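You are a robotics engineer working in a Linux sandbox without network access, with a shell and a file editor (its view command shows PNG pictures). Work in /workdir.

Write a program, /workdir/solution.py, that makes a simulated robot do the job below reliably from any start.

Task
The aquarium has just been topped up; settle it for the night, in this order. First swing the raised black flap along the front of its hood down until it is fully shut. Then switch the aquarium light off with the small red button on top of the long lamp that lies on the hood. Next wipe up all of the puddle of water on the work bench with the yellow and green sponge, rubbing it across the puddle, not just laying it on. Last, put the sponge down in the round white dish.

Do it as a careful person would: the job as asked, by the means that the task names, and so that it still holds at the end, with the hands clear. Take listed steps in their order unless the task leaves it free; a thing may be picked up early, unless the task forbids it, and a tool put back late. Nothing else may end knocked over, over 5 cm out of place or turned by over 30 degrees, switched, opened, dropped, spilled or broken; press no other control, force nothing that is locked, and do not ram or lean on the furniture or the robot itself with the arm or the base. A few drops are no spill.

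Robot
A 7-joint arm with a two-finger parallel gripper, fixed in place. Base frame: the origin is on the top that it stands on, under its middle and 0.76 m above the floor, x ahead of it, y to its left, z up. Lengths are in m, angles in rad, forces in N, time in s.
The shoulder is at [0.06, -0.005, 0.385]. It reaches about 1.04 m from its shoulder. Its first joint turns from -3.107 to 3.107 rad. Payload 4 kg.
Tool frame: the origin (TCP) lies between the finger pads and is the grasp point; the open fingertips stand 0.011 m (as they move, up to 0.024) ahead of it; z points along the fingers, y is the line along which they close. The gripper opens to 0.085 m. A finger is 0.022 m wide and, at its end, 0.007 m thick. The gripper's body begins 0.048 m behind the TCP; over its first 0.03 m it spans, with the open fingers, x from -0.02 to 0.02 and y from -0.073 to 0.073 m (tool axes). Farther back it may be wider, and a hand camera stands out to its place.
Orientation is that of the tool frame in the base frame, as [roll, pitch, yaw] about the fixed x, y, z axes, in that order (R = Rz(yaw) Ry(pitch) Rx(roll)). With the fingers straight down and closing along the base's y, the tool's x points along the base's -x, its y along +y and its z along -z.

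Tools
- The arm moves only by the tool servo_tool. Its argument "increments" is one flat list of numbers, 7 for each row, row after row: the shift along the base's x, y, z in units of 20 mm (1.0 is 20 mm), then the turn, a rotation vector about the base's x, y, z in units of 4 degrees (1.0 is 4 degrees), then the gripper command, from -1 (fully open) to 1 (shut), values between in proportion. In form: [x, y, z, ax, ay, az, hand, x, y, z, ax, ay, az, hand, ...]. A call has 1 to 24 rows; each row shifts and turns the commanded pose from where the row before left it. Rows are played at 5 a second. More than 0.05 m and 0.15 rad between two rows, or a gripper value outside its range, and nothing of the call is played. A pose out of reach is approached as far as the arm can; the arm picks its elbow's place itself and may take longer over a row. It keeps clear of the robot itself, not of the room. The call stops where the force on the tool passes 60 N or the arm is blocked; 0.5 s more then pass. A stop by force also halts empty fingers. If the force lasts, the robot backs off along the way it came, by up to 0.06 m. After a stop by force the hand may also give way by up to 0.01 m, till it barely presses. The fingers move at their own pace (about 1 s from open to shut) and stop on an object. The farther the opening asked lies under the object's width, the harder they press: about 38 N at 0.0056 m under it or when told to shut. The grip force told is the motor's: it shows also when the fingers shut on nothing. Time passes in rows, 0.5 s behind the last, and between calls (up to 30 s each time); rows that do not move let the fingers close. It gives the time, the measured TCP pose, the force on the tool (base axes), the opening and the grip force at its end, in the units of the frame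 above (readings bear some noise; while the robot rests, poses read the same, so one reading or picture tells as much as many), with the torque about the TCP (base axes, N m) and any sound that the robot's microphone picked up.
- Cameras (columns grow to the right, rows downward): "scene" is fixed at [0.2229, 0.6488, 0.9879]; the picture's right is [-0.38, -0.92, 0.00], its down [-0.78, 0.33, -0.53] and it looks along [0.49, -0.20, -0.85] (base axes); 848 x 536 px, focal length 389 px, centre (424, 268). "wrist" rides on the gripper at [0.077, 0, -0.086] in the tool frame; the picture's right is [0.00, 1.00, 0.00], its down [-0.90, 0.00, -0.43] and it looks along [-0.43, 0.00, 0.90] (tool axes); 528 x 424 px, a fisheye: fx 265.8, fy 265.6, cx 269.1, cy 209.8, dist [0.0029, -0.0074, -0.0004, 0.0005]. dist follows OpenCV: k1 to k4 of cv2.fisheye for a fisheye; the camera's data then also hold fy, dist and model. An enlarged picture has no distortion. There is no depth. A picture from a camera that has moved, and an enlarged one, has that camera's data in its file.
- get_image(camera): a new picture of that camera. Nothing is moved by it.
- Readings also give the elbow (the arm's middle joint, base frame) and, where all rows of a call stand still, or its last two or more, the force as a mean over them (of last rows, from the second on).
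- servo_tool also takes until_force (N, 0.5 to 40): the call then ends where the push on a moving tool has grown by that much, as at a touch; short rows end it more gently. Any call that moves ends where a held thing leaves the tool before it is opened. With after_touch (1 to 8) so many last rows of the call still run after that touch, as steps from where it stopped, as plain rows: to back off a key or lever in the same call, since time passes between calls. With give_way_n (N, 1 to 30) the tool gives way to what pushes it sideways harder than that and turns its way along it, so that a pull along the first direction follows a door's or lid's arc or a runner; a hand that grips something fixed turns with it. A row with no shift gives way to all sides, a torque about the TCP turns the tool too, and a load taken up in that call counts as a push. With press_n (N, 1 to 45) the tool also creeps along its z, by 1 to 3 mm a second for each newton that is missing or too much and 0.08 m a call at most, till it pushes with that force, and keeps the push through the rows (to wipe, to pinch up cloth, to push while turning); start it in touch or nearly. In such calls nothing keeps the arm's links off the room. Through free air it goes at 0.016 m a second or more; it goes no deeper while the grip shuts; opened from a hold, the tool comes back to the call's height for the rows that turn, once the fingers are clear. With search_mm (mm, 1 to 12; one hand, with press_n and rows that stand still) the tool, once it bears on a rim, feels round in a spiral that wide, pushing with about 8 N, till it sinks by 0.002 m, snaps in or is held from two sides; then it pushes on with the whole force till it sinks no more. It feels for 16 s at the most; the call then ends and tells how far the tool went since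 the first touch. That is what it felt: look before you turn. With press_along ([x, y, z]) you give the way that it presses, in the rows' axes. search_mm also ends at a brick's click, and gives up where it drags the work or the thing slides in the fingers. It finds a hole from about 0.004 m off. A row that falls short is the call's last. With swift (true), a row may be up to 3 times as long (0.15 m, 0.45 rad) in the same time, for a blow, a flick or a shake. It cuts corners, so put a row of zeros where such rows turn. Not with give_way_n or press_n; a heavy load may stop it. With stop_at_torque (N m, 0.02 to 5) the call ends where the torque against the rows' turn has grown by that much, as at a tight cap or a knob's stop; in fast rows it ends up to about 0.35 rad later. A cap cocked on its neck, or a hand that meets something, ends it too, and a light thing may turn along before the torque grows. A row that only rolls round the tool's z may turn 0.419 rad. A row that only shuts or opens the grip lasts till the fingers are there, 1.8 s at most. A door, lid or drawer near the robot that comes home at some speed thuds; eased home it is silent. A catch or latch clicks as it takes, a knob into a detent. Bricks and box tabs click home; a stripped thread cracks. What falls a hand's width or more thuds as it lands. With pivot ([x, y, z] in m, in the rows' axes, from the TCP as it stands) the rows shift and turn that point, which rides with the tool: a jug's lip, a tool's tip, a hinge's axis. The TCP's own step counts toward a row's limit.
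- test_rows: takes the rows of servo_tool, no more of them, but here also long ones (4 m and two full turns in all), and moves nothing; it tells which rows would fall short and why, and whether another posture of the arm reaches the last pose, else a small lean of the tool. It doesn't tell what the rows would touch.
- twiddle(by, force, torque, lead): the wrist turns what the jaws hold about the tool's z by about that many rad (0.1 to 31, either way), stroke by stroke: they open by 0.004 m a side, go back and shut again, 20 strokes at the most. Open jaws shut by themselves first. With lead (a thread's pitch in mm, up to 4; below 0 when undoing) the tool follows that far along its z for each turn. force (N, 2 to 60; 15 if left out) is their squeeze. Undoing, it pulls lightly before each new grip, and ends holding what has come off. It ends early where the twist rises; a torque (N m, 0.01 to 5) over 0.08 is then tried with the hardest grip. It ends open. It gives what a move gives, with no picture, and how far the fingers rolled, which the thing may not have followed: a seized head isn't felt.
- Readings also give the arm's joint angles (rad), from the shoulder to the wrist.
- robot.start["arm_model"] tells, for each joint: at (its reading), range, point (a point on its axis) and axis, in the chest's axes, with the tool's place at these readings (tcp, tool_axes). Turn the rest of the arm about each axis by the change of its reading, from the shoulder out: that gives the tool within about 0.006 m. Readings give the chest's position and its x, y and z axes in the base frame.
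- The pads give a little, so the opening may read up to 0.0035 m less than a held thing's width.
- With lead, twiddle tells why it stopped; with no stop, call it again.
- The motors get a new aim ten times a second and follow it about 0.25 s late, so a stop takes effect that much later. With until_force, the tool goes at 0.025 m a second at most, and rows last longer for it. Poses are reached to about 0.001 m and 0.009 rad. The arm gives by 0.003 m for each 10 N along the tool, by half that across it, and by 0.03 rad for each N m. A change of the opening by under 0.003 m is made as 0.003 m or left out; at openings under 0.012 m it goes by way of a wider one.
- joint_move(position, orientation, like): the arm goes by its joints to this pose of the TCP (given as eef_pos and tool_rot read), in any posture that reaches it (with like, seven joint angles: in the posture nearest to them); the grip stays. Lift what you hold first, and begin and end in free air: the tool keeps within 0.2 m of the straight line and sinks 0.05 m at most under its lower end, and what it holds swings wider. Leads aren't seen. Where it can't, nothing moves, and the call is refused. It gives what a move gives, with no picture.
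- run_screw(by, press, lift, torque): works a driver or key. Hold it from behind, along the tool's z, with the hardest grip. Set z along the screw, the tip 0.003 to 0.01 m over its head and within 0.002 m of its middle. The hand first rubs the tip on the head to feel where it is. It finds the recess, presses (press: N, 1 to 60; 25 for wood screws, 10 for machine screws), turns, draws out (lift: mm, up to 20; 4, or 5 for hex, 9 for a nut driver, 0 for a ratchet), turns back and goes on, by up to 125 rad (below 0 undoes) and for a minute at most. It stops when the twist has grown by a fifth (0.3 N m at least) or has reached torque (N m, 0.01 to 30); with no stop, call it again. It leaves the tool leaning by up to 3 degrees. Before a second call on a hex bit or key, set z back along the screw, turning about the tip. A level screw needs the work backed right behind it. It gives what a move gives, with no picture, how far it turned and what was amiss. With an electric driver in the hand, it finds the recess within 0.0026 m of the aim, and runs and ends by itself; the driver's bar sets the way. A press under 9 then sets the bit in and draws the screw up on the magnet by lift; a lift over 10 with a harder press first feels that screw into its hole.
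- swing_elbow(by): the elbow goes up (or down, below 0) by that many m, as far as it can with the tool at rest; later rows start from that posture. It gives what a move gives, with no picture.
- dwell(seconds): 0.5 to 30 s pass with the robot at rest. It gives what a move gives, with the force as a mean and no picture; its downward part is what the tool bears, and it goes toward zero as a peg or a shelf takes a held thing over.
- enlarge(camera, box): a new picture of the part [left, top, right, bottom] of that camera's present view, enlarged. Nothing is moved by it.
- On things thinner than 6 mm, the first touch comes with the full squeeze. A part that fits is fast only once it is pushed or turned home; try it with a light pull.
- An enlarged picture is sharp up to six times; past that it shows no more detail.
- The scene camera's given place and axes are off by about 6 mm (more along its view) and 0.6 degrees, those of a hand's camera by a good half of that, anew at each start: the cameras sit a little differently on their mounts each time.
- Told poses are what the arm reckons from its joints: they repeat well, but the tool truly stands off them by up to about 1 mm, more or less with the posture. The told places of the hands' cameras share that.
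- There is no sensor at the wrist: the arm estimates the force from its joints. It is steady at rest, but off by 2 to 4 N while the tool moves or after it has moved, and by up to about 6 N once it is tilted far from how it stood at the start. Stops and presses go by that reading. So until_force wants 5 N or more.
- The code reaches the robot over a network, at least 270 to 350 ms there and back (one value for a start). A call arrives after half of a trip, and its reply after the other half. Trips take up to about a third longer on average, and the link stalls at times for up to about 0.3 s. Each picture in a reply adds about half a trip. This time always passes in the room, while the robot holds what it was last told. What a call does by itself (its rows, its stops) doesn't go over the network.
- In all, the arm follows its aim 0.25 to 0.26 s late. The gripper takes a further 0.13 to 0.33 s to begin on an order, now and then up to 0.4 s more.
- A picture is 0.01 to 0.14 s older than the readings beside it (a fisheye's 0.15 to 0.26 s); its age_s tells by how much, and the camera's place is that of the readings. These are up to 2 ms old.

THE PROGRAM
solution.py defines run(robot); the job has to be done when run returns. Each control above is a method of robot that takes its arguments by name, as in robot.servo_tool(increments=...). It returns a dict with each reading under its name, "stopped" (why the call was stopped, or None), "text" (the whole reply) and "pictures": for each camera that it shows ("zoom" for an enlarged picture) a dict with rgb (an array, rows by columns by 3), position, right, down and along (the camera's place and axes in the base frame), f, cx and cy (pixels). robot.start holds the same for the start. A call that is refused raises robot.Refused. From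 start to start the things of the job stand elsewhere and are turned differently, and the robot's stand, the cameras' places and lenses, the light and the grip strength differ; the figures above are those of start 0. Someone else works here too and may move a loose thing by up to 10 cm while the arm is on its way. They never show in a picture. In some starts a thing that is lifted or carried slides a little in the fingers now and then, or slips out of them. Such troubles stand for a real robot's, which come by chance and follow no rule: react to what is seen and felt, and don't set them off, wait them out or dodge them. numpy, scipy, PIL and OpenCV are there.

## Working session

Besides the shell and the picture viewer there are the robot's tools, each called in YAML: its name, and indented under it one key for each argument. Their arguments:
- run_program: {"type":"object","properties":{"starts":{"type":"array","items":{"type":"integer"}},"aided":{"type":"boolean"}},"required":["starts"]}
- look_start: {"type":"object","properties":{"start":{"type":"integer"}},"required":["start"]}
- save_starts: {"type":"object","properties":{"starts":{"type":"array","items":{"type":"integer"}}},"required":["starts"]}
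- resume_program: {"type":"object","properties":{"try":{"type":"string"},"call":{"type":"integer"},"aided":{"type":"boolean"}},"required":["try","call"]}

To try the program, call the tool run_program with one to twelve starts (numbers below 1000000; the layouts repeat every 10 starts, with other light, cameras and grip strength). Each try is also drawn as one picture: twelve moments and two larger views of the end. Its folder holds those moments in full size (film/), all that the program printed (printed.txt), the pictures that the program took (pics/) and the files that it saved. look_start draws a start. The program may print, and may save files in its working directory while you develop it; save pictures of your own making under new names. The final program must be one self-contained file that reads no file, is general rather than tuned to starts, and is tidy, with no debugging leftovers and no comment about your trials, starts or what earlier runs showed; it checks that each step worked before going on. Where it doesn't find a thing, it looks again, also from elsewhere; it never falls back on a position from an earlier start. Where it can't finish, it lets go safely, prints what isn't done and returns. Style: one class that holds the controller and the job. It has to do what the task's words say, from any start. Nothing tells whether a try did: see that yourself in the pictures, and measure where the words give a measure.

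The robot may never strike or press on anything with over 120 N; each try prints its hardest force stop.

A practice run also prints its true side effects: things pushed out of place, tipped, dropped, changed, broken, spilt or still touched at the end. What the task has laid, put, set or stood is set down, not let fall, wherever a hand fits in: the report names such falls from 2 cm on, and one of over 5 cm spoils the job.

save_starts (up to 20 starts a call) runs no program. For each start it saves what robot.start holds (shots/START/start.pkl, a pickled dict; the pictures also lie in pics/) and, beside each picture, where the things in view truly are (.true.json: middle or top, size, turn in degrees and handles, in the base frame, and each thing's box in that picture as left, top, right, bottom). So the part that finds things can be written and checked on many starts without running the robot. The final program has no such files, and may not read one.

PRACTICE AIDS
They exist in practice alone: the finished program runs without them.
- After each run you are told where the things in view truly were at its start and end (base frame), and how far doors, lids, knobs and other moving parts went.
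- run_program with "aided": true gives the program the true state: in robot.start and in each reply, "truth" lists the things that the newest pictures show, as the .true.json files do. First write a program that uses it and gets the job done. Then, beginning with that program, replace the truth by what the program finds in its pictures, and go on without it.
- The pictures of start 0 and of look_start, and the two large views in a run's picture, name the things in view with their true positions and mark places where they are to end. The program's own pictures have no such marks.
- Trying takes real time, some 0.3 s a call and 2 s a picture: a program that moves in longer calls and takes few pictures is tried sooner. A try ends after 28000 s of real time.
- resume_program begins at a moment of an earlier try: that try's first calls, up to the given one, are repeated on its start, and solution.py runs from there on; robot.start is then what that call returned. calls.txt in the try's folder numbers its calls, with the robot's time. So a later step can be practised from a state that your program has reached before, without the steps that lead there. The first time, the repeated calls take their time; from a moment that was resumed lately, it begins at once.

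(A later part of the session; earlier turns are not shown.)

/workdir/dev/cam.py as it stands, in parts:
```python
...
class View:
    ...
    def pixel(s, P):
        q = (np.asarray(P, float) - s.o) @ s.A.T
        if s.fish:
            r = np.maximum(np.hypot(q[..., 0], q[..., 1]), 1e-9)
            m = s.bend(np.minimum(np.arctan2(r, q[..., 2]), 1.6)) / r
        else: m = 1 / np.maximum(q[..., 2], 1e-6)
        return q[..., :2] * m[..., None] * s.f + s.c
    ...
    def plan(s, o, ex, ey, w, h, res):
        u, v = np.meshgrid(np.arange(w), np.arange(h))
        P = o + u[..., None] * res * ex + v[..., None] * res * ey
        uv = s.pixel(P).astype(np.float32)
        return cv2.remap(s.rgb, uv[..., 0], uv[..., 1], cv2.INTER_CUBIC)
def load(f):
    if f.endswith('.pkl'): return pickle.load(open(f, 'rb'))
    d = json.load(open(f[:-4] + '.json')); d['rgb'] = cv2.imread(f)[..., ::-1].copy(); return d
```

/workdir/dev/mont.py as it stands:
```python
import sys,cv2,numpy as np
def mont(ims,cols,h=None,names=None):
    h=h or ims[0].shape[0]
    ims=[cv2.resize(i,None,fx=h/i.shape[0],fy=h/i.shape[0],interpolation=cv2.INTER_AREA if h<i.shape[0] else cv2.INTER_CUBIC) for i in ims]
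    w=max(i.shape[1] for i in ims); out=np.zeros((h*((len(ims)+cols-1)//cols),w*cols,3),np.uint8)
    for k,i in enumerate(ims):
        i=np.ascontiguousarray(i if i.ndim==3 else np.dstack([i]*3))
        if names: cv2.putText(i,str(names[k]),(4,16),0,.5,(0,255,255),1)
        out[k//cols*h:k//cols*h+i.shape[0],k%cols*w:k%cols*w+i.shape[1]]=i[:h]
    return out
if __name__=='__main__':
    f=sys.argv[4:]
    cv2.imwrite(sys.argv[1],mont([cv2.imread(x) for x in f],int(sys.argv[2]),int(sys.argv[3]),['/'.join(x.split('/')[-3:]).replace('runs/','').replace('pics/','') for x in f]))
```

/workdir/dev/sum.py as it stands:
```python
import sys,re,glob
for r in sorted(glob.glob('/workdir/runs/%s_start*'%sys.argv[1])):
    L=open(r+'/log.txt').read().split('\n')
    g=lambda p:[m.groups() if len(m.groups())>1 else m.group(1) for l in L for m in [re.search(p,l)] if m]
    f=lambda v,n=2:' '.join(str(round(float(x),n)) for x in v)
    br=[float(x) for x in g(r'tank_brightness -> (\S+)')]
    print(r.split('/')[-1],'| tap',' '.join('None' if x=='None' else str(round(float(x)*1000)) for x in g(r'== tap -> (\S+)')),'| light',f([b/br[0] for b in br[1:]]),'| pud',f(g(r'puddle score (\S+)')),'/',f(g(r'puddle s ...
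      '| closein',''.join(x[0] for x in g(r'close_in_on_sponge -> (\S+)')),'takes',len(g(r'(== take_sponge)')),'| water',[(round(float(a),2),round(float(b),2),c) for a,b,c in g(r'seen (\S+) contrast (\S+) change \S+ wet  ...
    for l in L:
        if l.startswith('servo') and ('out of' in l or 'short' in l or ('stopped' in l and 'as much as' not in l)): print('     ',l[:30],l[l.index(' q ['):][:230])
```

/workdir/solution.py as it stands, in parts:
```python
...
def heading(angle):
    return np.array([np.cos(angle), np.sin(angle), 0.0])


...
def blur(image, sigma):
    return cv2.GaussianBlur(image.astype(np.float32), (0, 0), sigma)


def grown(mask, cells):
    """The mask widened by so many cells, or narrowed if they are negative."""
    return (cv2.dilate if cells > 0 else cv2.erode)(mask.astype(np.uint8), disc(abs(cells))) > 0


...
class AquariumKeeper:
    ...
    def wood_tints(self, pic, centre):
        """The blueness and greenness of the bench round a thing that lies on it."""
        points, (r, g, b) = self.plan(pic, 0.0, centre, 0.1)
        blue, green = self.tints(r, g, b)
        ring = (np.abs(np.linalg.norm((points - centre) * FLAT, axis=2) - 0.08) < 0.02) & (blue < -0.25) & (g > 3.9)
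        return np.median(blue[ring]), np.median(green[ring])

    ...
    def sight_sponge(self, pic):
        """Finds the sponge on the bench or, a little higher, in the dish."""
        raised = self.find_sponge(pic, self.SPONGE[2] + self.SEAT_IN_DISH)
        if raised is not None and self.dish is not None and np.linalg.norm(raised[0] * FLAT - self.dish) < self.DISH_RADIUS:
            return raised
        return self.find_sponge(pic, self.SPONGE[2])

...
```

run_program:
  starts: [200,211,222,233,244,255,266,277,288,299]

```text
start 200: the program ran to its end; ended at 144 s after 76 calls; force stops 0; side effects: none; picture: runs/019_start200/film.png
truly, at the start (base frame, m): feeding flap middle [0.876, 0.365, 0.373], turned to 85.0 degrees (shut 0.0, open 100.0); strip light button middle [0.814, 0.192, 0.385], slid to -0.0 (shut 0.0, open 0.003); sponge middle [0.391, -0.08, 0.016]; plastic dish middle [0.502, -0.163, 0.025], turned -135.0 degrees
truly, at the end (base frame, m): feeding flap middle [0.85, 0.39, 0.332], turned to -0.0 degrees (shut 0.0, open 100.0); strip light button middle [0.814, 0.192, 0.385], slid to -0.0 (shut 0.0, open 0.003); sponge middle [0.499, -0.161, 0.036]; plastic dish middle [0.501, -0.162, 0.025], turned -135.0 degrees; strip light plug middle [0.593, -0.31, 0.14], turned -135.0 degrees; lid middle [0.417, -0.29, 0.104], turned -135.0 degrees; filter plug middle [0.515, -0.387, 0.14], turned -135.0 degrees; fish flakes middle [0.417, -0.29, 0.055], turned -135.0 degrees; postcard middle [0.742, -0.176, 0.414], turned -135.0 degrees
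truly, parts that move: feeding flap turns from 0 (shut) to 100 (open) degrees: 85 at the start, -0 to 85 on the way, -0 at the end; strip light button slides from 0 (shut) to 3 (open) mm: -0 at the start, -0 to 0.7 on the way, -0 at the end; filter button slides from 0 (shut) to 3 (open) mm: -0 at the start, -0 to -0 on the way, -0 at the end
Flap shut, light off, puddle wiped up, sponge in the dish.

start 211: the program ran to its end; ended at 135 s after 76 calls; force stops 0; side effects: none; picture: runs/019_start211/film.png
truly, at the start (base frame, m): feeding flap middle [0.876, 0.365, 0.373], turned to 85.0 degrees (shut 0.0, open 100.0); strip light button middle [0.814, 0.192, 0.385], slid to -0.0 (shut 0.0, open 0.003); sponge middle [0.397, -0.085, 0.016]; plastic dish middle [0.502, -0.163, 0.025], turned -135.0 degrees
truly, at the end (base frame, m): feeding flap middle [0.85, 0.39, 0.332], turned to -0.0 degrees (shut 0.0, open 100.0); strip light button middle [0.814, 0.192, 0.385], slid to -0.0 (shut 0.0, open 0.003); sponge middle [0.503, -0.161, 0.036]; plastic dish middle [0.502, -0.162, 0.025], turned -135.0 degrees; strip light plug middle [0.593, -0.31, 0.14], turned -135.0 degrees; lid middle [0.417, -0.29, 0.104], turned -135.0 degrees; filter plug middle [0.515, -0.387, 0.14], turned -135.0 degrees; fish flakes middle [0.417, -0.29, 0.055], turned -135.0 degrees; postcard middle [0.742, -0.176, 0.414], turned -135.0 degrees
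truly, parts that move: feeding flap turns from 0 (shut) to 100 (open) degrees: 85 at the start, -0 to 85 on the way, -0 at the end; strip light button slides from 0 (shut) to 3 (open) mm: -0 at the start, -0 to 1.2 on the way, -0 at the end; filter button slides from 0 (shut) to 3 (open) mm: -0 at the start, -0 to -0 on the way, -0 at the end
Flap shut, light off, puddle wiped up, sponge in the dish.

start 222: the program ran to its end; ended at 137 s after 76 calls; force stops 0; side effects: none; picture: runs/019_start222/film.png
truly, at the start (base frame, m): feeding flap middle [0.877, -0.362, 0.373], turned to 85.0 degrees (shut 0.0, open 100.0); sponge middle [0.159, -0.21, 0.016]; plastic dish middle [0.251, -0.452, 0.025], turned -99.0 degrees; postcard middle [0.4, -0.65, 0.414], turned 180.0 degrees
truly, at the end (base frame, m): feeding flap middle [0.877, -0.326, 0.332], turned to -0.0 degrees (shut 0.0, open 100.0); sponge middle [0.252, -0.449, 0.035]; plastic dish middle [0.251, -0.451, 0.025], turned -99.0 degrees; strip light plug middle [0.2, -0.638, 0.14], turned 180.0 degrees; lid middle [0.09, -0.5, 0.104], turned 180.0 degrees; fish flakes middle [0.09, -0.5, 0.055], turned 180.0 degrees; filter plug middle [0.09, -0.638, 0.14], turned 180.0 degrees; postcard middle [0.4, -0.65, 0.414], turned 180.0 degrees
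truly, parts that move: feeding flap turns from 0 (shut) to 100 (open) degrees: 85 at the start, -0 to 85 on the way, -0 at the end; strip light button slides from 0 (shut) to 3 (open) mm: -0 at the start, -0 to 1.6 on the way, -0 at the end; filter button slides from 0 (shut) to 3 (open) mm: -0 at the start, -0 to -0 on the way, -0 at the end
Flap shut, light off, puddle wiped up, sponge in the dish.

start 233: the program ran to its end; ended at 139 s after 76 calls; force stops 0; side effects: none; picture: runs/019_start233/film.png
truly, at the start (base frame, m): feeding flap middle [0.362, 0.827, 0.373], turned to 85.0 degrees (shut 0.0, open 100.0); strip light button middle [0.44, 0.661, 0.385], slid to -0.0 (shut 0.0, open 0.003); sponge middle [0.312, 0.132, 0.016]; plastic dish middle [0.47, 0.19, 0.025], turned -90.0 degrees; red goldfish middle [0.331, 0.665, 0.302], turned 94.0 degrees
truly, at the end (base frame, m): feeding flap middle [0.326, 0.827, 0.332], turned to -0.0 degrees (shut 0.0, open 100.0); strip light button middle [0.44, 0.661, 0.385], slid to -0.0 (shut 0.0, open 0.003); sponge middle [0.471, 0.189, 0.036]; plastic dish middle [0.47, 0.19, 0.025], turned -90.0 degrees; strip light plug middle [0.638, 0.15, 0.14], turned -90.0 degrees; lid middle [0.5, 0.04, 0.104], turned -90.0 degrees; filter plug middle [0.638, 0.04, 0.14], turned -90.0 degrees; fish flakes middle [0.5, 0.04, 0.055], turned -90.0 degrees; postcard middle [0.65, 0.35, 0.414], turned -90.0 degrees
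truly, parts that move: feeding flap turns from 0 (shut) to 100 (open) degrees: 85 at the start, -0 to 85 on the way, -0 at the end; strip light button slides from 0 (shut) to 3 (open) mm: -0 at the start, -0 to 1.5 on the way, -0 at the end; filter button slides from 0 (shut) to 3 (open) mm: -0 at the start, -0 to -0 on the way, -0 at the end
Flap shut, light off, puddle wiped up, sponge in the dish.

start 244: the program ran to its end; ended at 146 s after 76 calls; force stops 0; side effects: none; picture: runs/019_start244/film.png
truly, at the start (base frame, m): feeding flap middle [0.877, -0.362, 0.373], turned to 85.0 degrees (shut 0.0, open 100.0); strip light button middle [0.711, -0.44, 0.385], slid to -0.0 (shut 0.0, open 0.003); sponge middle [0.175, -0.314, 0.016]; plastic dish middle [0.297, -0.469, 0.025], turned 86.0 degrees; postcard middle [0.4, -0.65, 0.414], turned 180.0 degrees
truly, at the end (base frame, m): feeding flap middle [0.877, -0.326, 0.332], turned to -0.0 degrees (shut 0.0, open 100.0); strip light button middle [0.711, -0.441, 0.385], slid to -0.0 (shut 0.0, open 0.003); sponge middle [0.301, -0.472, 0.035]; plastic dish middle [0.299, -0.47, 0.025], turned 87.0 degrees; strip light plug middle [0.2, -0.638, 0.14], turned 180.0 degrees; lid middle [0.09, -0.5, 0.104], turned 180.0 degrees; postcard middle [0.4, -0.65, 0.414], turned 180.0 degrees; filter plug middle [0.09, -0.638, 0.14], turned 180.0 degrees; fish flakes middle [0.09, -0.5, 0.055], turned 180.0 degrees
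truly, parts that move: feeding flap turns from 0 (shut) to 100 (open) degrees: 85 at the start, -0 to 85 on the way, -0 at the end; strip light button slides from 0 (shut) to 3 (open) mm: -0 at the start, -0 to 1.8 on the way, -0 at the end; filter button slides from 0 (shut) to 3 (open) mm: -0 at the start, -0 to -0 on the way, -0 at the end
Flap shut, light off, puddle wiped up, sponge in the dish.

start 255: the program ran to its end; ended at 128 s after 76 calls; force stops 0; side effects: none; picture: runs/019_start255/film.png
truly, at the start (base frame, m): feeding flap middle [0.876, 0.365, 0.373], turned to 85.0 degrees (shut 0.0, open 100.0); sponge middle [0.357, -0.112, 0.016]; plastic dish middle [0.502, -0.163, 0.025], turned -135.0 degrees
truly, at the end (base frame, m): feeding flap middle [0.85, 0.39, 0.332], turned to -0.0 degrees (shut 0.0, open 100.0); sponge middle [0.502, -0.163, 0.036]; plastic dish middle [0.502, -0.163, 0.025], turned -135.0 degrees; strip light plug middle [0.593, -0.31, 0.14], turned -135.0 degrees; lid middle [0.417, -0.29, 0.104], turned -135.0 degrees; filter plug middle [0.515, -0.387, 0.14], turned -135.0 degrees; fish flakes middle [0.417, -0.29, 0.055], turned -135.0 degrees; postcard middle [0.742, -0.176, 0.414], turned -135.0 degrees
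truly, parts that move: feeding flap turns from 0 (shut) to 100 (open) degrees: 85 at the start, -0 to 85 on the way, -0 at the end; strip light button slides from 0 (shut) to 3 (open) mm: -0 at the start, -0 to 1.7 on the way, -0 at the end; filter button slides from 0 (shut) to 3 (open) mm: -0 at the start, -0 to -0 on the way, -0 at the end
Flap shut, light off, puddle wiped up, sponge in the dish.

start 266: the program ran to its end; ended at 137 s after 76 calls; force stops 0; side effects: none; picture: runs/019_start266/film.png
truly, at the start (base frame, m): feeding flap middle [0.876, 0.365, 0.373], turned to 85.0 degrees (shut 0.0, open 100.0); strip light button middle [0.814, 0.192, 0.385], slid to -0.0 (shut 0.0, open 0.003); sponge middle [0.346, -0.097, 0.016]; plastic dish middle [0.493, -0.162, 0.025], turned -52.0 degrees; book middle [0.285, -0.493, 0.672], turned -135.0 degrees; book middle [0.262, -0.516, 0.68], turned -135.0 degrees; book middle [0.236, -0.542, 0.667], turned -135.0 degrees; book middle [0.209, -0.569, 0.657], turned -135.0 degrees; postcard middle [0.742, -0.176, 0.414], turned -135.0 degrees
truly, at the end (base frame, m): feeding flap middle [0.85, 0.39, 0.332], turned to -0.0 degrees (shut 0.0, open 100.0); strip light button middle [0.814, 0.192, 0.385], slid to -0.0 (shut 0.0, open 0.003); sponge middle [0.489, -0.163, 0.036]; plastic dish middle [0.492, -0.162, 0.025], turned -53.0 degrees; strip light plug middle [0.593, -0.31, 0.14], turned -135.0 degrees; lid middle [0.417, -0.29, 0.104], turned -135.0 degrees; filter plug middle [0.515, -0.387, 0.14], turned -135.0 degrees; fish flakes middle [0.417, -0.29, 0.055], turned -135.0 degrees; postcard middle [0.742, -0.176, 0.414], turned -135.0 degrees
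truly, parts that move: feeding flap turns from 0 (shut) to 100 (open) degrees: 85 at the start, -0 to 85 on the way, -0 at the end; strip light button slides from 0 (shut) to 3 (open) mm: -0 at the start, -0 to 1.9 on the way, -0 at the end; filter button slides from 0 (shut) to 3 (open) mm: -0 at the start, -0 to -0 on the way, -0 at the end
Flap shut, light off, puddle wiped up, sponge in the dish.

start 277: the program ran to its end; ended at 135 s after 76 calls; force stops 0; side effects: none; picture: runs/019_start277/film.png
truly, at the start (base frame, m): feeding flap middle [0.876, 0.365, 0.373], turned to 85.0 degrees (shut 0.0, open 100.0); strip light button middle [0.814, 0.192, 0.385], slid to -0.0 (shut 0.0, open 0.003); sponge middle [0.358, -0.113, 0.016]; plastic dish middle [0.502, -0.163, 0.025], turned -135.0 degrees; postcard middle [0.742, -0.176, 0.414], turned -135.0 degrees
truly, at the end (base frame, m): feeding flap middle [0.85, 0.39, 0.332], turned to -0.0 degrees (shut 0.0, open 100.0); strip light button middle [0.814, 0.192, 0.385], slid to -0.0 (shut 0.0, open 0.003); sponge middle [0.501, -0.16, 0.035]; plastic dish middle [0.502, -0.163, 0.025], turned -135.0 degrees; strip light plug middle [0.593, -0.31, 0.14], turned -135.0 degrees; lid middle [0.417, -0.29, 0.104], turned -135.0 degrees; filter plug middle [0.515, -0.387, 0.14], turned -135.0 degrees; fish flakes middle [0.417, -0.29, 0.055], turned -135.0 degrees; postcard middle [0.742, -0.176, 0.414], turned -135.0 degrees
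truly, parts that move: feeding flap turns from 0 (shut) to 100 (open) degrees: 85 at the start, -0 to 85 on the way, -0 at the end; strip light button slides from 0 (shut) to 3 (open) mm: -0 at the start, -0 to 0.9 on the way, -0 at the end; filter button slides from 0 (shut) to 3 (open) mm: -0 at the start, -0 to -0 on the way, -0 at the end
Flap shut, light off, puddle wiped up, sponge in the dish.

start 288: the program ran to its end; ended at 142 s after 76 calls; force stops 0; side effects: none; picture: runs/019_start288/film.png
truly, at the start (base frame, m): feeding flap middle [0.877, -0.362, 0.373], turned to 85.0 degrees (shut 0.0, open 100.0); sponge middle [0.191, -0.294, 0.016]; plastic dish middle [0.281, -0.463, 0.025], turned -99.0 degrees
truly, at the end (base frame, m): feeding flap middle [0.877, -0.326, 0.332], turned to -0.0 degrees (shut 0.0, open 100.0); sponge middle [0.282, -0.463, 0.035]; plastic dish middle [0.281, -0.463, 0.025], turned -99.0 degrees; strip light plug middle [0.2, -0.638, 0.14], turned 180.0 degrees; lid middle [0.09, -0.5, 0.104], turned 180.0 degrees; postcard middle [0.4, -0.65, 0.414], turned 180.0 degrees; filter plug middle [0.09, -0.638, 0.14], turned 180.0 degrees; fish flakes middle [0.09, -0.5, 0.055], turned 180.0 degrees
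truly, parts that move: feeding flap turns from 0 (shut) to 100 (open) degrees: 85 at the start, -0 to 85 on the way, -0 at the end; strip light button slides from 0 (shut) to 3 (open) mm: -0 at the start, -0 to 1.9 on the way, -0 at the end; filter button slides from 0 (shut) to 3 (open) mm: -0 at the start, -0 to -0 on the way, -0 at the end
Flap shut, light off, puddle wiped up, sponge in the dish.

start 299: the program ran to its end; ended at 133 s after 76 calls; force stops 0; side effects: none; picture: runs/019_start299/film.png
truly, at the start (base frame, m): feeding flap middle [0.362, 0.827, 0.373], turned to 85.0 degrees (shut 0.0, open 100.0); strip light button middle [0.44, 0.661, 0.385], slid to -0.0 (shut 0.0, open 0.003); sponge middle [0.336, 0.159, 0.016]; plastic dish middle [0.47, 0.19, 0.025], turned -90.0 degrees; postcard middle [0.65, 0.35, 0.414], turned -90.0 degrees
truly, at the end (base frame, m): feeding flap middle [0.326, 0.827, 0.332], turned to -0.0 degrees (shut 0.0, open 100.0); strip light button middle [0.44, 0.661, 0.385], slid to -0.0 (shut 0.0, open 0.003); sponge middle [0.466, 0.191, 0.035]; plastic dish middle [0.468, 0.19, 0.025], turned -90.0 degrees; strip light plug middle [0.638, 0.15, 0.14], turned -90.0 degrees; lid middle [0.5, 0.04, 0.104], turned -90.0 degrees; filter plug middle [0.638, 0.04, 0.14], turned -90.0 degrees; fish flakes middle [0.5, 0.04, 0.055], turned -90.0 degrees; postcard middle [0.65, 0.35, 0.414], turned -90.0 degrees
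truly, parts that move: feeding flap turns from 0 (shut) to 100 (open) degrees: 85 at the start, -0 to 85 on the way, -0 at the end; strip light button slides from 0 (shut) to 3 (open) mm: -0 at the start, -0 to 1.6 on the way, -0 at the end; filter button slides from 0 (shut) to 3 (open) mm: -0 at the start, -0 to -0 on the way, -0 at the end
Flap shut, light off, puddle wiped up, sponge in the dish.
```

```bash
cd /workdir; python3 dev/sum.py 019; grep -c "heard: click" runs/019_*/log.txt; grep -A1 -B1 "until_force': 10} " runs/019_start200/log.txt | cut -c1-330 | tail -4
```

```text
019_start200 | tap 0 -51 2 | light 0.43 | pud 0.12 0.14 / 0.04 | dish 0.93 0.65 0.87 | closein T takes 1 | water [(1.0, 0.19, '0')] | over 0.033 | indish T | cf TTTT
019_start211 | tap 4 -51 1 | light 0.54 | pud 0.12 0.14 / 0.04 | dish 0.94 0.65 0.83 | closein T takes 1 | water [(1.0, 0.19, '0')] | over 0.035 | indish T | cf TTTT
019_start222 | tap -7 -51 1 | light 0.41 | pud 0.11 0.12 / 0.06 | dish 0.95 0.67 0.67 | closein T takes 1 | water [(1.0, 0.18, '0')] | over 0.033 | indish T | cf TTTT
019_start233 | tap 0 -52 1 | light 0.47 | pud 0.14 0.16 / 0.05 | dish 0.93 0.69 0.91 | closein T takes 1 | water [(1.0, 0.23, '0')] | over 0.023 | indish T | cf TTTT
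019_start244 | tap 3 -51 1 | light 0.48 | pud 0.11 0.12 / 0.05 | dish 0.93 0.68 0.84 | closein T takes 1 | water [(1.0, 0.17, '0')] | over 0.034 | indish T | cf TTTT
019_start255 | tap 5 -51 1 | light 0.45 | pud 0.12 0.14 / 0.06 | dish 0.93 0.71 0.88 | closein T takes 1 | water [(1.0, 0.18, '0')] | over 0.031 | indish T | cf TTTT
019_start266 | tap -3 -51 1 | light 0.51 | pud 0.12 0.15 / 0.09 | dish 0.93 0.71 0.87 | closein T takes 1 | water [(1.0, 0.19, '0')] | over 0.034 | indish T | cf TTTT
019_start277 | tap 2 -51 1 | light 0.44 | pud 0.13 0.15 / 0.05 | dish 0.94 0.61 0.84 | closein T takes 1 | water [(1.0, 0.18, '0')] | over 0.032 | indish T | cf TTTT
019_start288 | tap -5 -51 0 | light 0.5 | pud 0.11 0.12 / 0.04 | dish 0.9 0.69 0.76 | closein T takes 1 | water [(1.0, 0.18, '0')] | over 0.033 | indish T | cf TTTT
019_start299 | tap -6 -51 1 | light 0.51 | pud 0.14 0.17 / 0.05 | dish 0.92 0.65 0.87 | closein T takes 1 | water [(1.0, 0.22, '0')] | over 0.027 | indish T | cf TTTT
runs/019_start200/log.txt:1
runs/019_start211/log.txt:1
runs/019_start222/log.txt:1
runs/019_start233/log.txt:1
runs/019_start244/log.txt:1
runs/019_start255/log.txt:1
runs/019_start266/log.txt:1
runs/019_start277/log.txt:1
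runs/019_start288/log.txt:1
runs/019_start299/log.txt:1
--
servo 1 {} t 66.0 p [0.8113, 0.1939, 0.4272] F [1.0, 0.3, -0.1] gap 0.0 16.5 q [ 0.13  0.85  0.06  0.65 -0.46  1.18  0.78]  []
servo 12 {'until_force': 10} t 69.1 p [0.8111, 0.1937, 0.413] F [-0.5, -1.0, 2.8] gap 0.0 13.8 q [ 0.12  0.84  0.05  0.73 -0.46  1.11  0.8 ] stopped in row 12: the force on the tool changed by as much as was asked; the commanded pose now lies on the r ['heard: click']
servo 2 {} t 70.4 p [0.811, 0.1934, 0.4567] F [-0.5, 0.8, -0.1] gap 0.0 16.9 q [ 0.12  0.87  0.06  0.51 -0.44  1.3   0.72]  []
```

View /workdir/runs/019_start200/film.png

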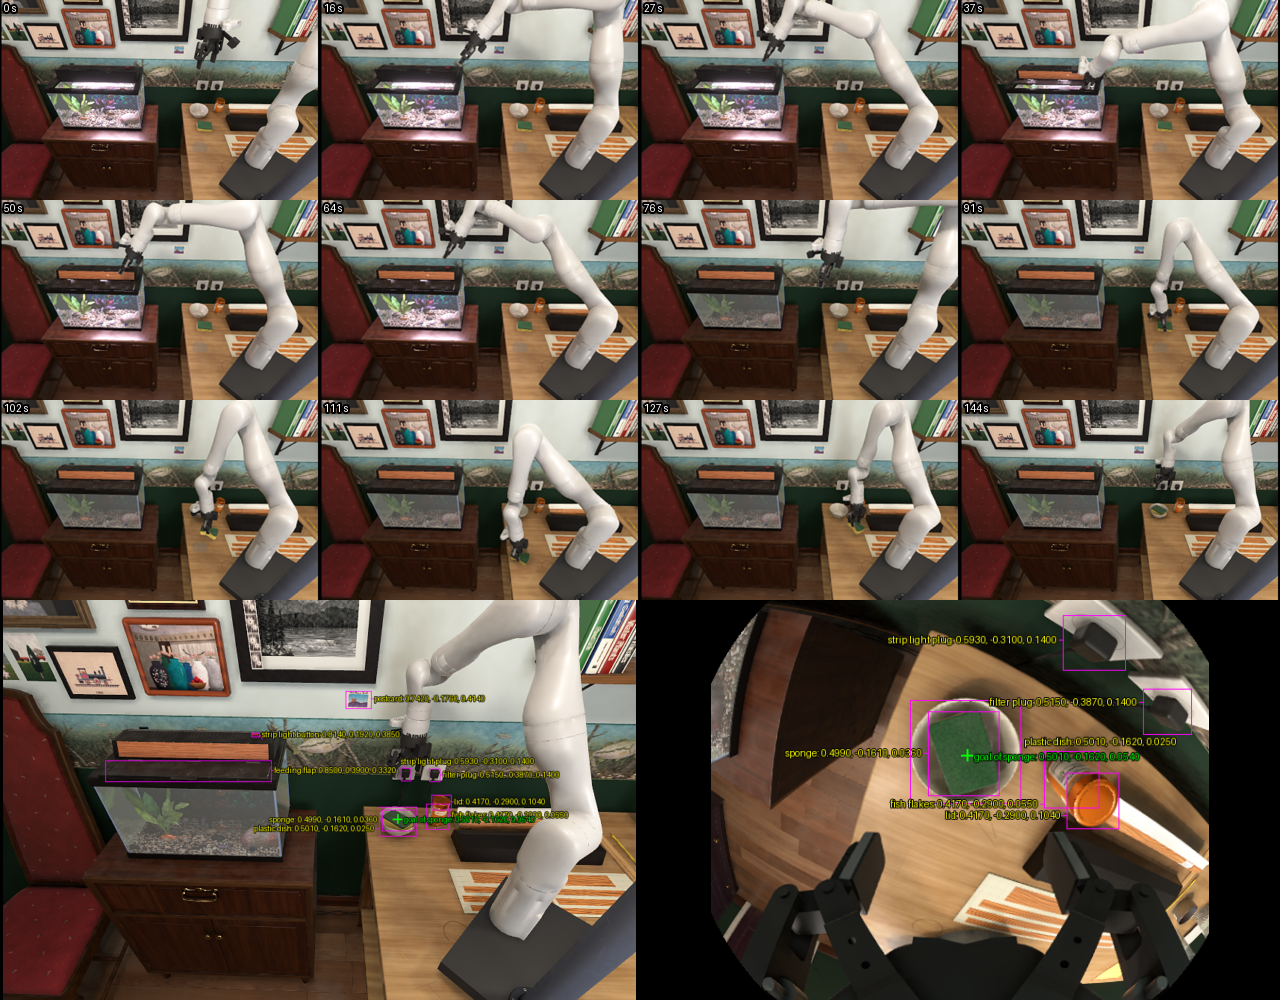

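```bash
cd /workdir; ls runs/019_start266/pics | head -50; cat dev/cam.py | head -40
```

```text
000_scene.json
000_scene.png
000_wrist.json
000_wrist.png
004_wrist.json
004_wrist.png
006_wrist.json
006_wrist.png
009_wrist.json
009_wrist.png
011_wrist.json
011_wrist.png
028_wrist.json
028_wrist.png
037_wrist.json
037_wrist.png
046_wrist.json
046_wrist.png
049_wrist.json
049_wrist.png
051_wrist.json
051_wrist.png
055_wrist.json
055_wrist.png
058_wrist.json
058_wrist.png
062_wrist.json
062_wrist.png
068_wrist.json
068_wrist.png
085_wrist.json
085_wrist.png
088_wrist.json
088_wrist.png
096_wrist.json
096_wrist.png
import numpy as np, cv2, pickle, json
class View:
    def __init__(s, pic):
        s.rgb = np.asarray(pic['rgb']); s.o = np.array(pic['position'], float)
        s.A = np.array([pic['right'], pic['down'], pic['along']], float)
        s.f = np.array([pic['f'], pic.get('fy', pic['f'])]); s.c = np.array([pic['cx'], pic['cy']])
        s.fish = pic.get('model') == 'fisheye'; s.k = np.array(pic.get('dist', [0] * 4), float)
    def bend(s, t):
        t2 = t * t; k = s.k
        return t * (1 + t2 * (k[0] + t2 * (k[1] + t2 * (k[2] + t2 * k[3]))))
    def pixel(s, P):
        q = (np.asarray(P, float) - s.o) @ s.A.T
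        if s.fish:
            r = np.maximum(np.hypot(q[..., 0], q[..., 1]), 1e-9)
            m = s.bend(np.minimum(np.arctan2(r, q[..., 2]), 1.6)) / r
        else: m = 1 / np.maximum(q[..., 2], 1e-6)
        return q[..., :2] * m[..., None] * s.f + s.c
    def ray(s, uv):
        m = (np.asarray(uv, float) - s.c) / s.f
        if s.fish:
            d = np.maximum(np.linalg.norm(m, axis=-1), 1e-9); t = d.copy()
            for _ in range(6): t = t - (s.bend(t) - d)
            q = np.concatenate([m * (np.sin(t) / d)[..., None], np.cos(t)[..., None]], -1)
        else:
            q = np.concatenate([m, np.ones_like(m[..., :1])], -1); q /= np.linalg.norm(q, axis=-1, keepdims=True)
        return q @ s.A
    def at(s, uv, z):
        d = s.ray(uv); return s.o + d * ((z - s.o[2]) / d[..., 2])[..., None]
    def plan(s, o, ex, ey, w, h, res):
        u, v = np.meshgrid(np.arange(w), np.arange(h))
        P = o + u[..., None] * res * ex + v[..., None] * res * ey
        uv = s.pixel(P).astype(np.float32)
        return cv2.remap(s.rgb, uv[..., 0], uv[..., 1], cv2.INTER_CUBIC)
def load(f):
    if f.endswith('.pkl'): return pickle.load(open(f, 'rb'))
    d = json.load(open(f[:-4] + '.json')); d['rgb'] = cv2.imread(f)[..., ::-1].copy(); return d
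```

```bash
cd /workdir; P=runs/019_start266/pics; python3 dev/mont.py v/a.png 3 424 $P/049_wrist.png $P/051_wrist.png $P/058_wrist.png $P/068_wrist.png $P/085_wrist.png $P/088_wrist.png
```

```text
(no output)
```

View /workdir/v/a.png

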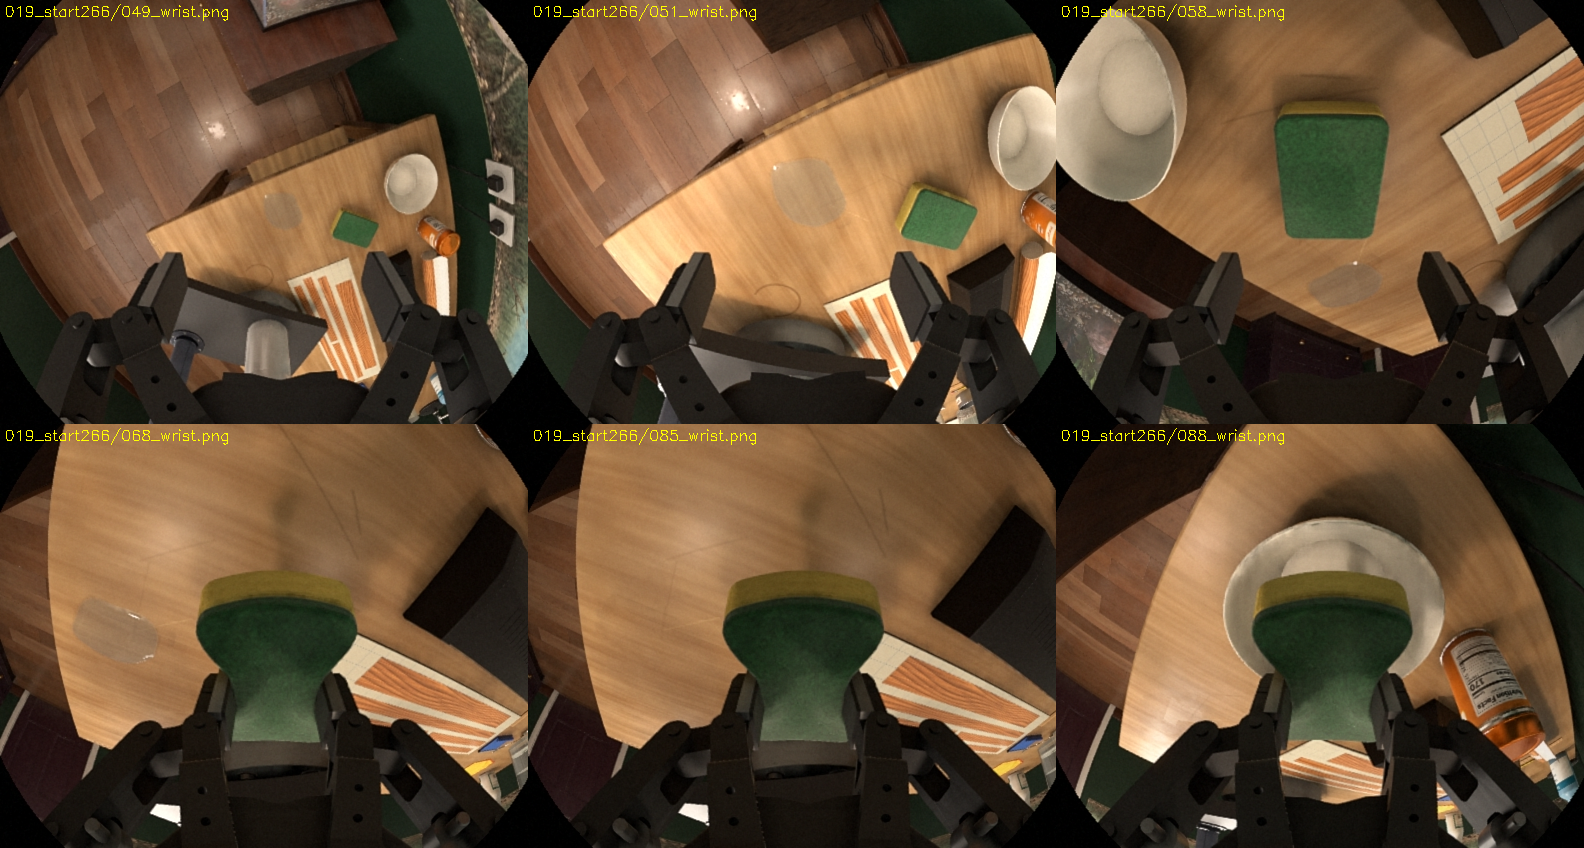

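```bash
cd /workdir; cat > dev/t10.py <<'E'
import sys,glob,json; sys.path.insert(0,'/workdir'); sys.path.insert(0,'/workdir/dev')
import numpy as np, cv2
from cam import load
import solution as S
from solution import *
np.set_printoptions(precision=3,suppress=True,linewidth=200)
class K(S.AquariumKeeper):
    def __init__(s): s.dish=None; s.shoulder=np.array([.06,0,.385])
    def note(s,*a): pass
def overview(r):
    for f in sorted(glob.glob(r+'/pics/*_wrist.json')):
        d=json.load(open(f))
        if 0.50<d['position'][2]<0.56 and d['along'][2]<-0.9: return f[:-5]+'.png'
if __name__=='__main__':
  for r in sorted(glob.glob('/workdir/runs/01[589]_start*')):
    f=overview(r)
    if not f: continue
    pic=load(f); k=K(); sp=k.sight_sponge(pic)[0]; k.wood=k.wood_tints(pic,sp)
    points,(R,g,b)=k.plan(pic,0.0,None,0.4)
    bare=grown(k.bare(R,g,b),-2); blue=np.where(bare,blur(b-R,0.8),np.nan)
    spokes=np.array([heading(a) for a in np.radians(np.arange(0,360,15))]); radii=np.arange(4,40)
    du,dv=np.rint(spokes.T[:2,:,None]*radii).astype(int)
    v,u=np.mgrid[40:len(blue)-40:3,40:len(blue)-40:3].reshape(2,-1)
    roomy=blur(bare,12)[v,u]>0.7; v,u=v[roomy],u[roomy]
    pr=blue[v[:,None,None]+dv,u[:,None,None]+du]; dr=np.nan_to_num(pr[...,:-4]-pr[...,4:])
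    sc=np.sort(dr.max(2),axis=1)[:,3:12].mean(1); out=[]
    for _ in range(3):
        i=sc.argmax(); j=dr[i].argmax(1); rr=R[v[i]+dv,u[i]+du]; dR=np.median(rr[np.arange(24),j]-rr[np.arange(24),j+4])
        out.append(f"{sc[i]:.3f} px{k.pixel(pic,points[v[i],u[i]]).round().astype(int)} dR {dR:+.2f} rad {np.median(radii[j+2])*2:.0f}")
        sc[np.hypot(v-v[i],u-u[i])<30]=0
    print(r[-8:],' | '.join(out))
E
python3 dev/t10.py
```

```text
start101 0.124 px[280 214] dR -0.08 rad 44 | 0.043 px[220 211] dR +0.08 rad 25 | 0.043 px[199 231] dR +0.06 rad 45
start104 0.102 px[296 208] dR -0.07 rad 42 | 0.042 px[281 182] dR +0.06 rad 15 | 0.040 px[290 255] dR +0.05 rad 31
start105 0.120 px[275 212] dR -0.07 rad 43 | 0.054 px[298 226] dR -0.04 rad 20 | 0.045 px[221 214] dR +0.08 rad 33
start106 0.119 px[276 209] dR -0.08 rad 41 | 0.053 px[300 221] dR -0.02 rad 25 | 0.042 px[196 229] dR +0.06 rad 42
start107 0.123 px[284 212] dR -0.09 rad 44 | 0.050 px[228 205] dR +0.07 rad 32 | 0.043 px[204 225] dR +0.06 rad 39
start108 0.102 px[287 208] dR -0.07 rad 43 | 0.043 px[283 253] dR +0.05 rad 24 | 0.043 px[212 229] dR +0.07 rad 38
start110 0.122 px[277 213] dR -0.08 rad 45 | 0.044 px[270 187] dR +0.06 rad 32 | 0.042 px[220 208] dR +0.07 rad 28
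start112 0.105 px[293 211] dR -0.07 rad 42 | 0.044 px[235 213] dR +0.07 rad 26 | 0.043 px[283 186] dR +0.05 rad 20
start113 0.146 px[278 218] dR -0.07 rad 42 | 0.048 px[215 215] dR +0.08 rad 32 | 0.042 px[185 230] dR +0.12 rad 41
start109 0.146 px[277 216] dR -0.07 rad 43 | 0.049 px[264 192] dR +0.07 rad 39 | 0.048 px[359 159] dR +0.19 rad 30
start119 0.140 px[271 215] dR -0.06 rad 43 | 0.047 px[234 207] dR +0.07 rad 24 | 0.045 px[294 228] dR -0.02 rad 28
start123 0.147 px[277 221] dR -0.07 rad 42 | 0.056 px[265 194] dR +0.08 rad 29 | 0.055 px[231 205] dR +0.08 rad 27
start124 0.106 px[290 212] dR -0.08 rad 42 | 0.056 px[269 295] dR -0.06 rad 13 | 0.043 px[240 210] dR +0.07 rad 30
start126 0.126 px[280 214] dR -0.09 rad 43 | 0.048 px[263 282] dR +0.09 rad 16 | 0.047 px[183 249] dR -0.03 rad 16
start131 0.122 px[278 210] dR -0.09 rad 42 | 0.042 px[220 208] dR +0.07 rad 23 | 0.041 px[353 152] dR +0.18 rad 48
start200 0.125 px[277 213] dR -0.08 rad 43 | 0.045 px[355 153] dR +0.17 rad 41 | 0.044 px[220 208] dR +0.07 rad 24
start211 0.122 px[277 214] dR -0.07 rad 42 | 0.044 px[241 200] dR +0.06 rad 17 | 0.041 px[220 217] dR +0.06 rad 36
start222 0.105 px[292 217] dR -0.07 rad 41 | 0.065 px[285 191] dR +0.01 rad 39 | 0.045 px[287 248] dR +0.07 rad 31
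start233 0.139 px[276 221] dR -0.06 rad 44 | 0.050 px[265 197] dR +0.10 rad 32 | 0.047 px[214 215] dR +0.09 rad 25
start244 0.107 px[295 210] dR -0.09 rad 42 | 0.046 px[286 249] dR +0.05 rad 33 | 0.043 px[405 218] dR +0.04 rad 14
start255 0.120 px[279 210] dR -0.07 rad 37 | 0.055 px[302 224] dR -0.04 rad 24 | 0.043 px[228 219] dR +0.05 rad 35
start266 0.121 px[276 201] dR -0.07 rad 41 | 0.100 px[290 223] dR -0.08 rad 30 | 0.048 px[220 208] dR +0.08 rad 31
start277 0.129 px[280 212] dR -0.08 rad 42 | 0.049 px[220 208] dR +0.08 rad 24 | 0.042 px[263 188] dR +0.08 rad 26
start288 0.108 px[297 209] dR -0.08 rad 44 | 0.043 px[217 234] dR +0.08 rad 41 | 0.042 px[285 185] dR +0.06 rad 24
start299 0.144 px[268 215] dR -0.06 rad 43 | 0.050 px[216 210] dR +0.08 rad 32 | 0.049 px[291 228] dR -0.02 rad 34
```

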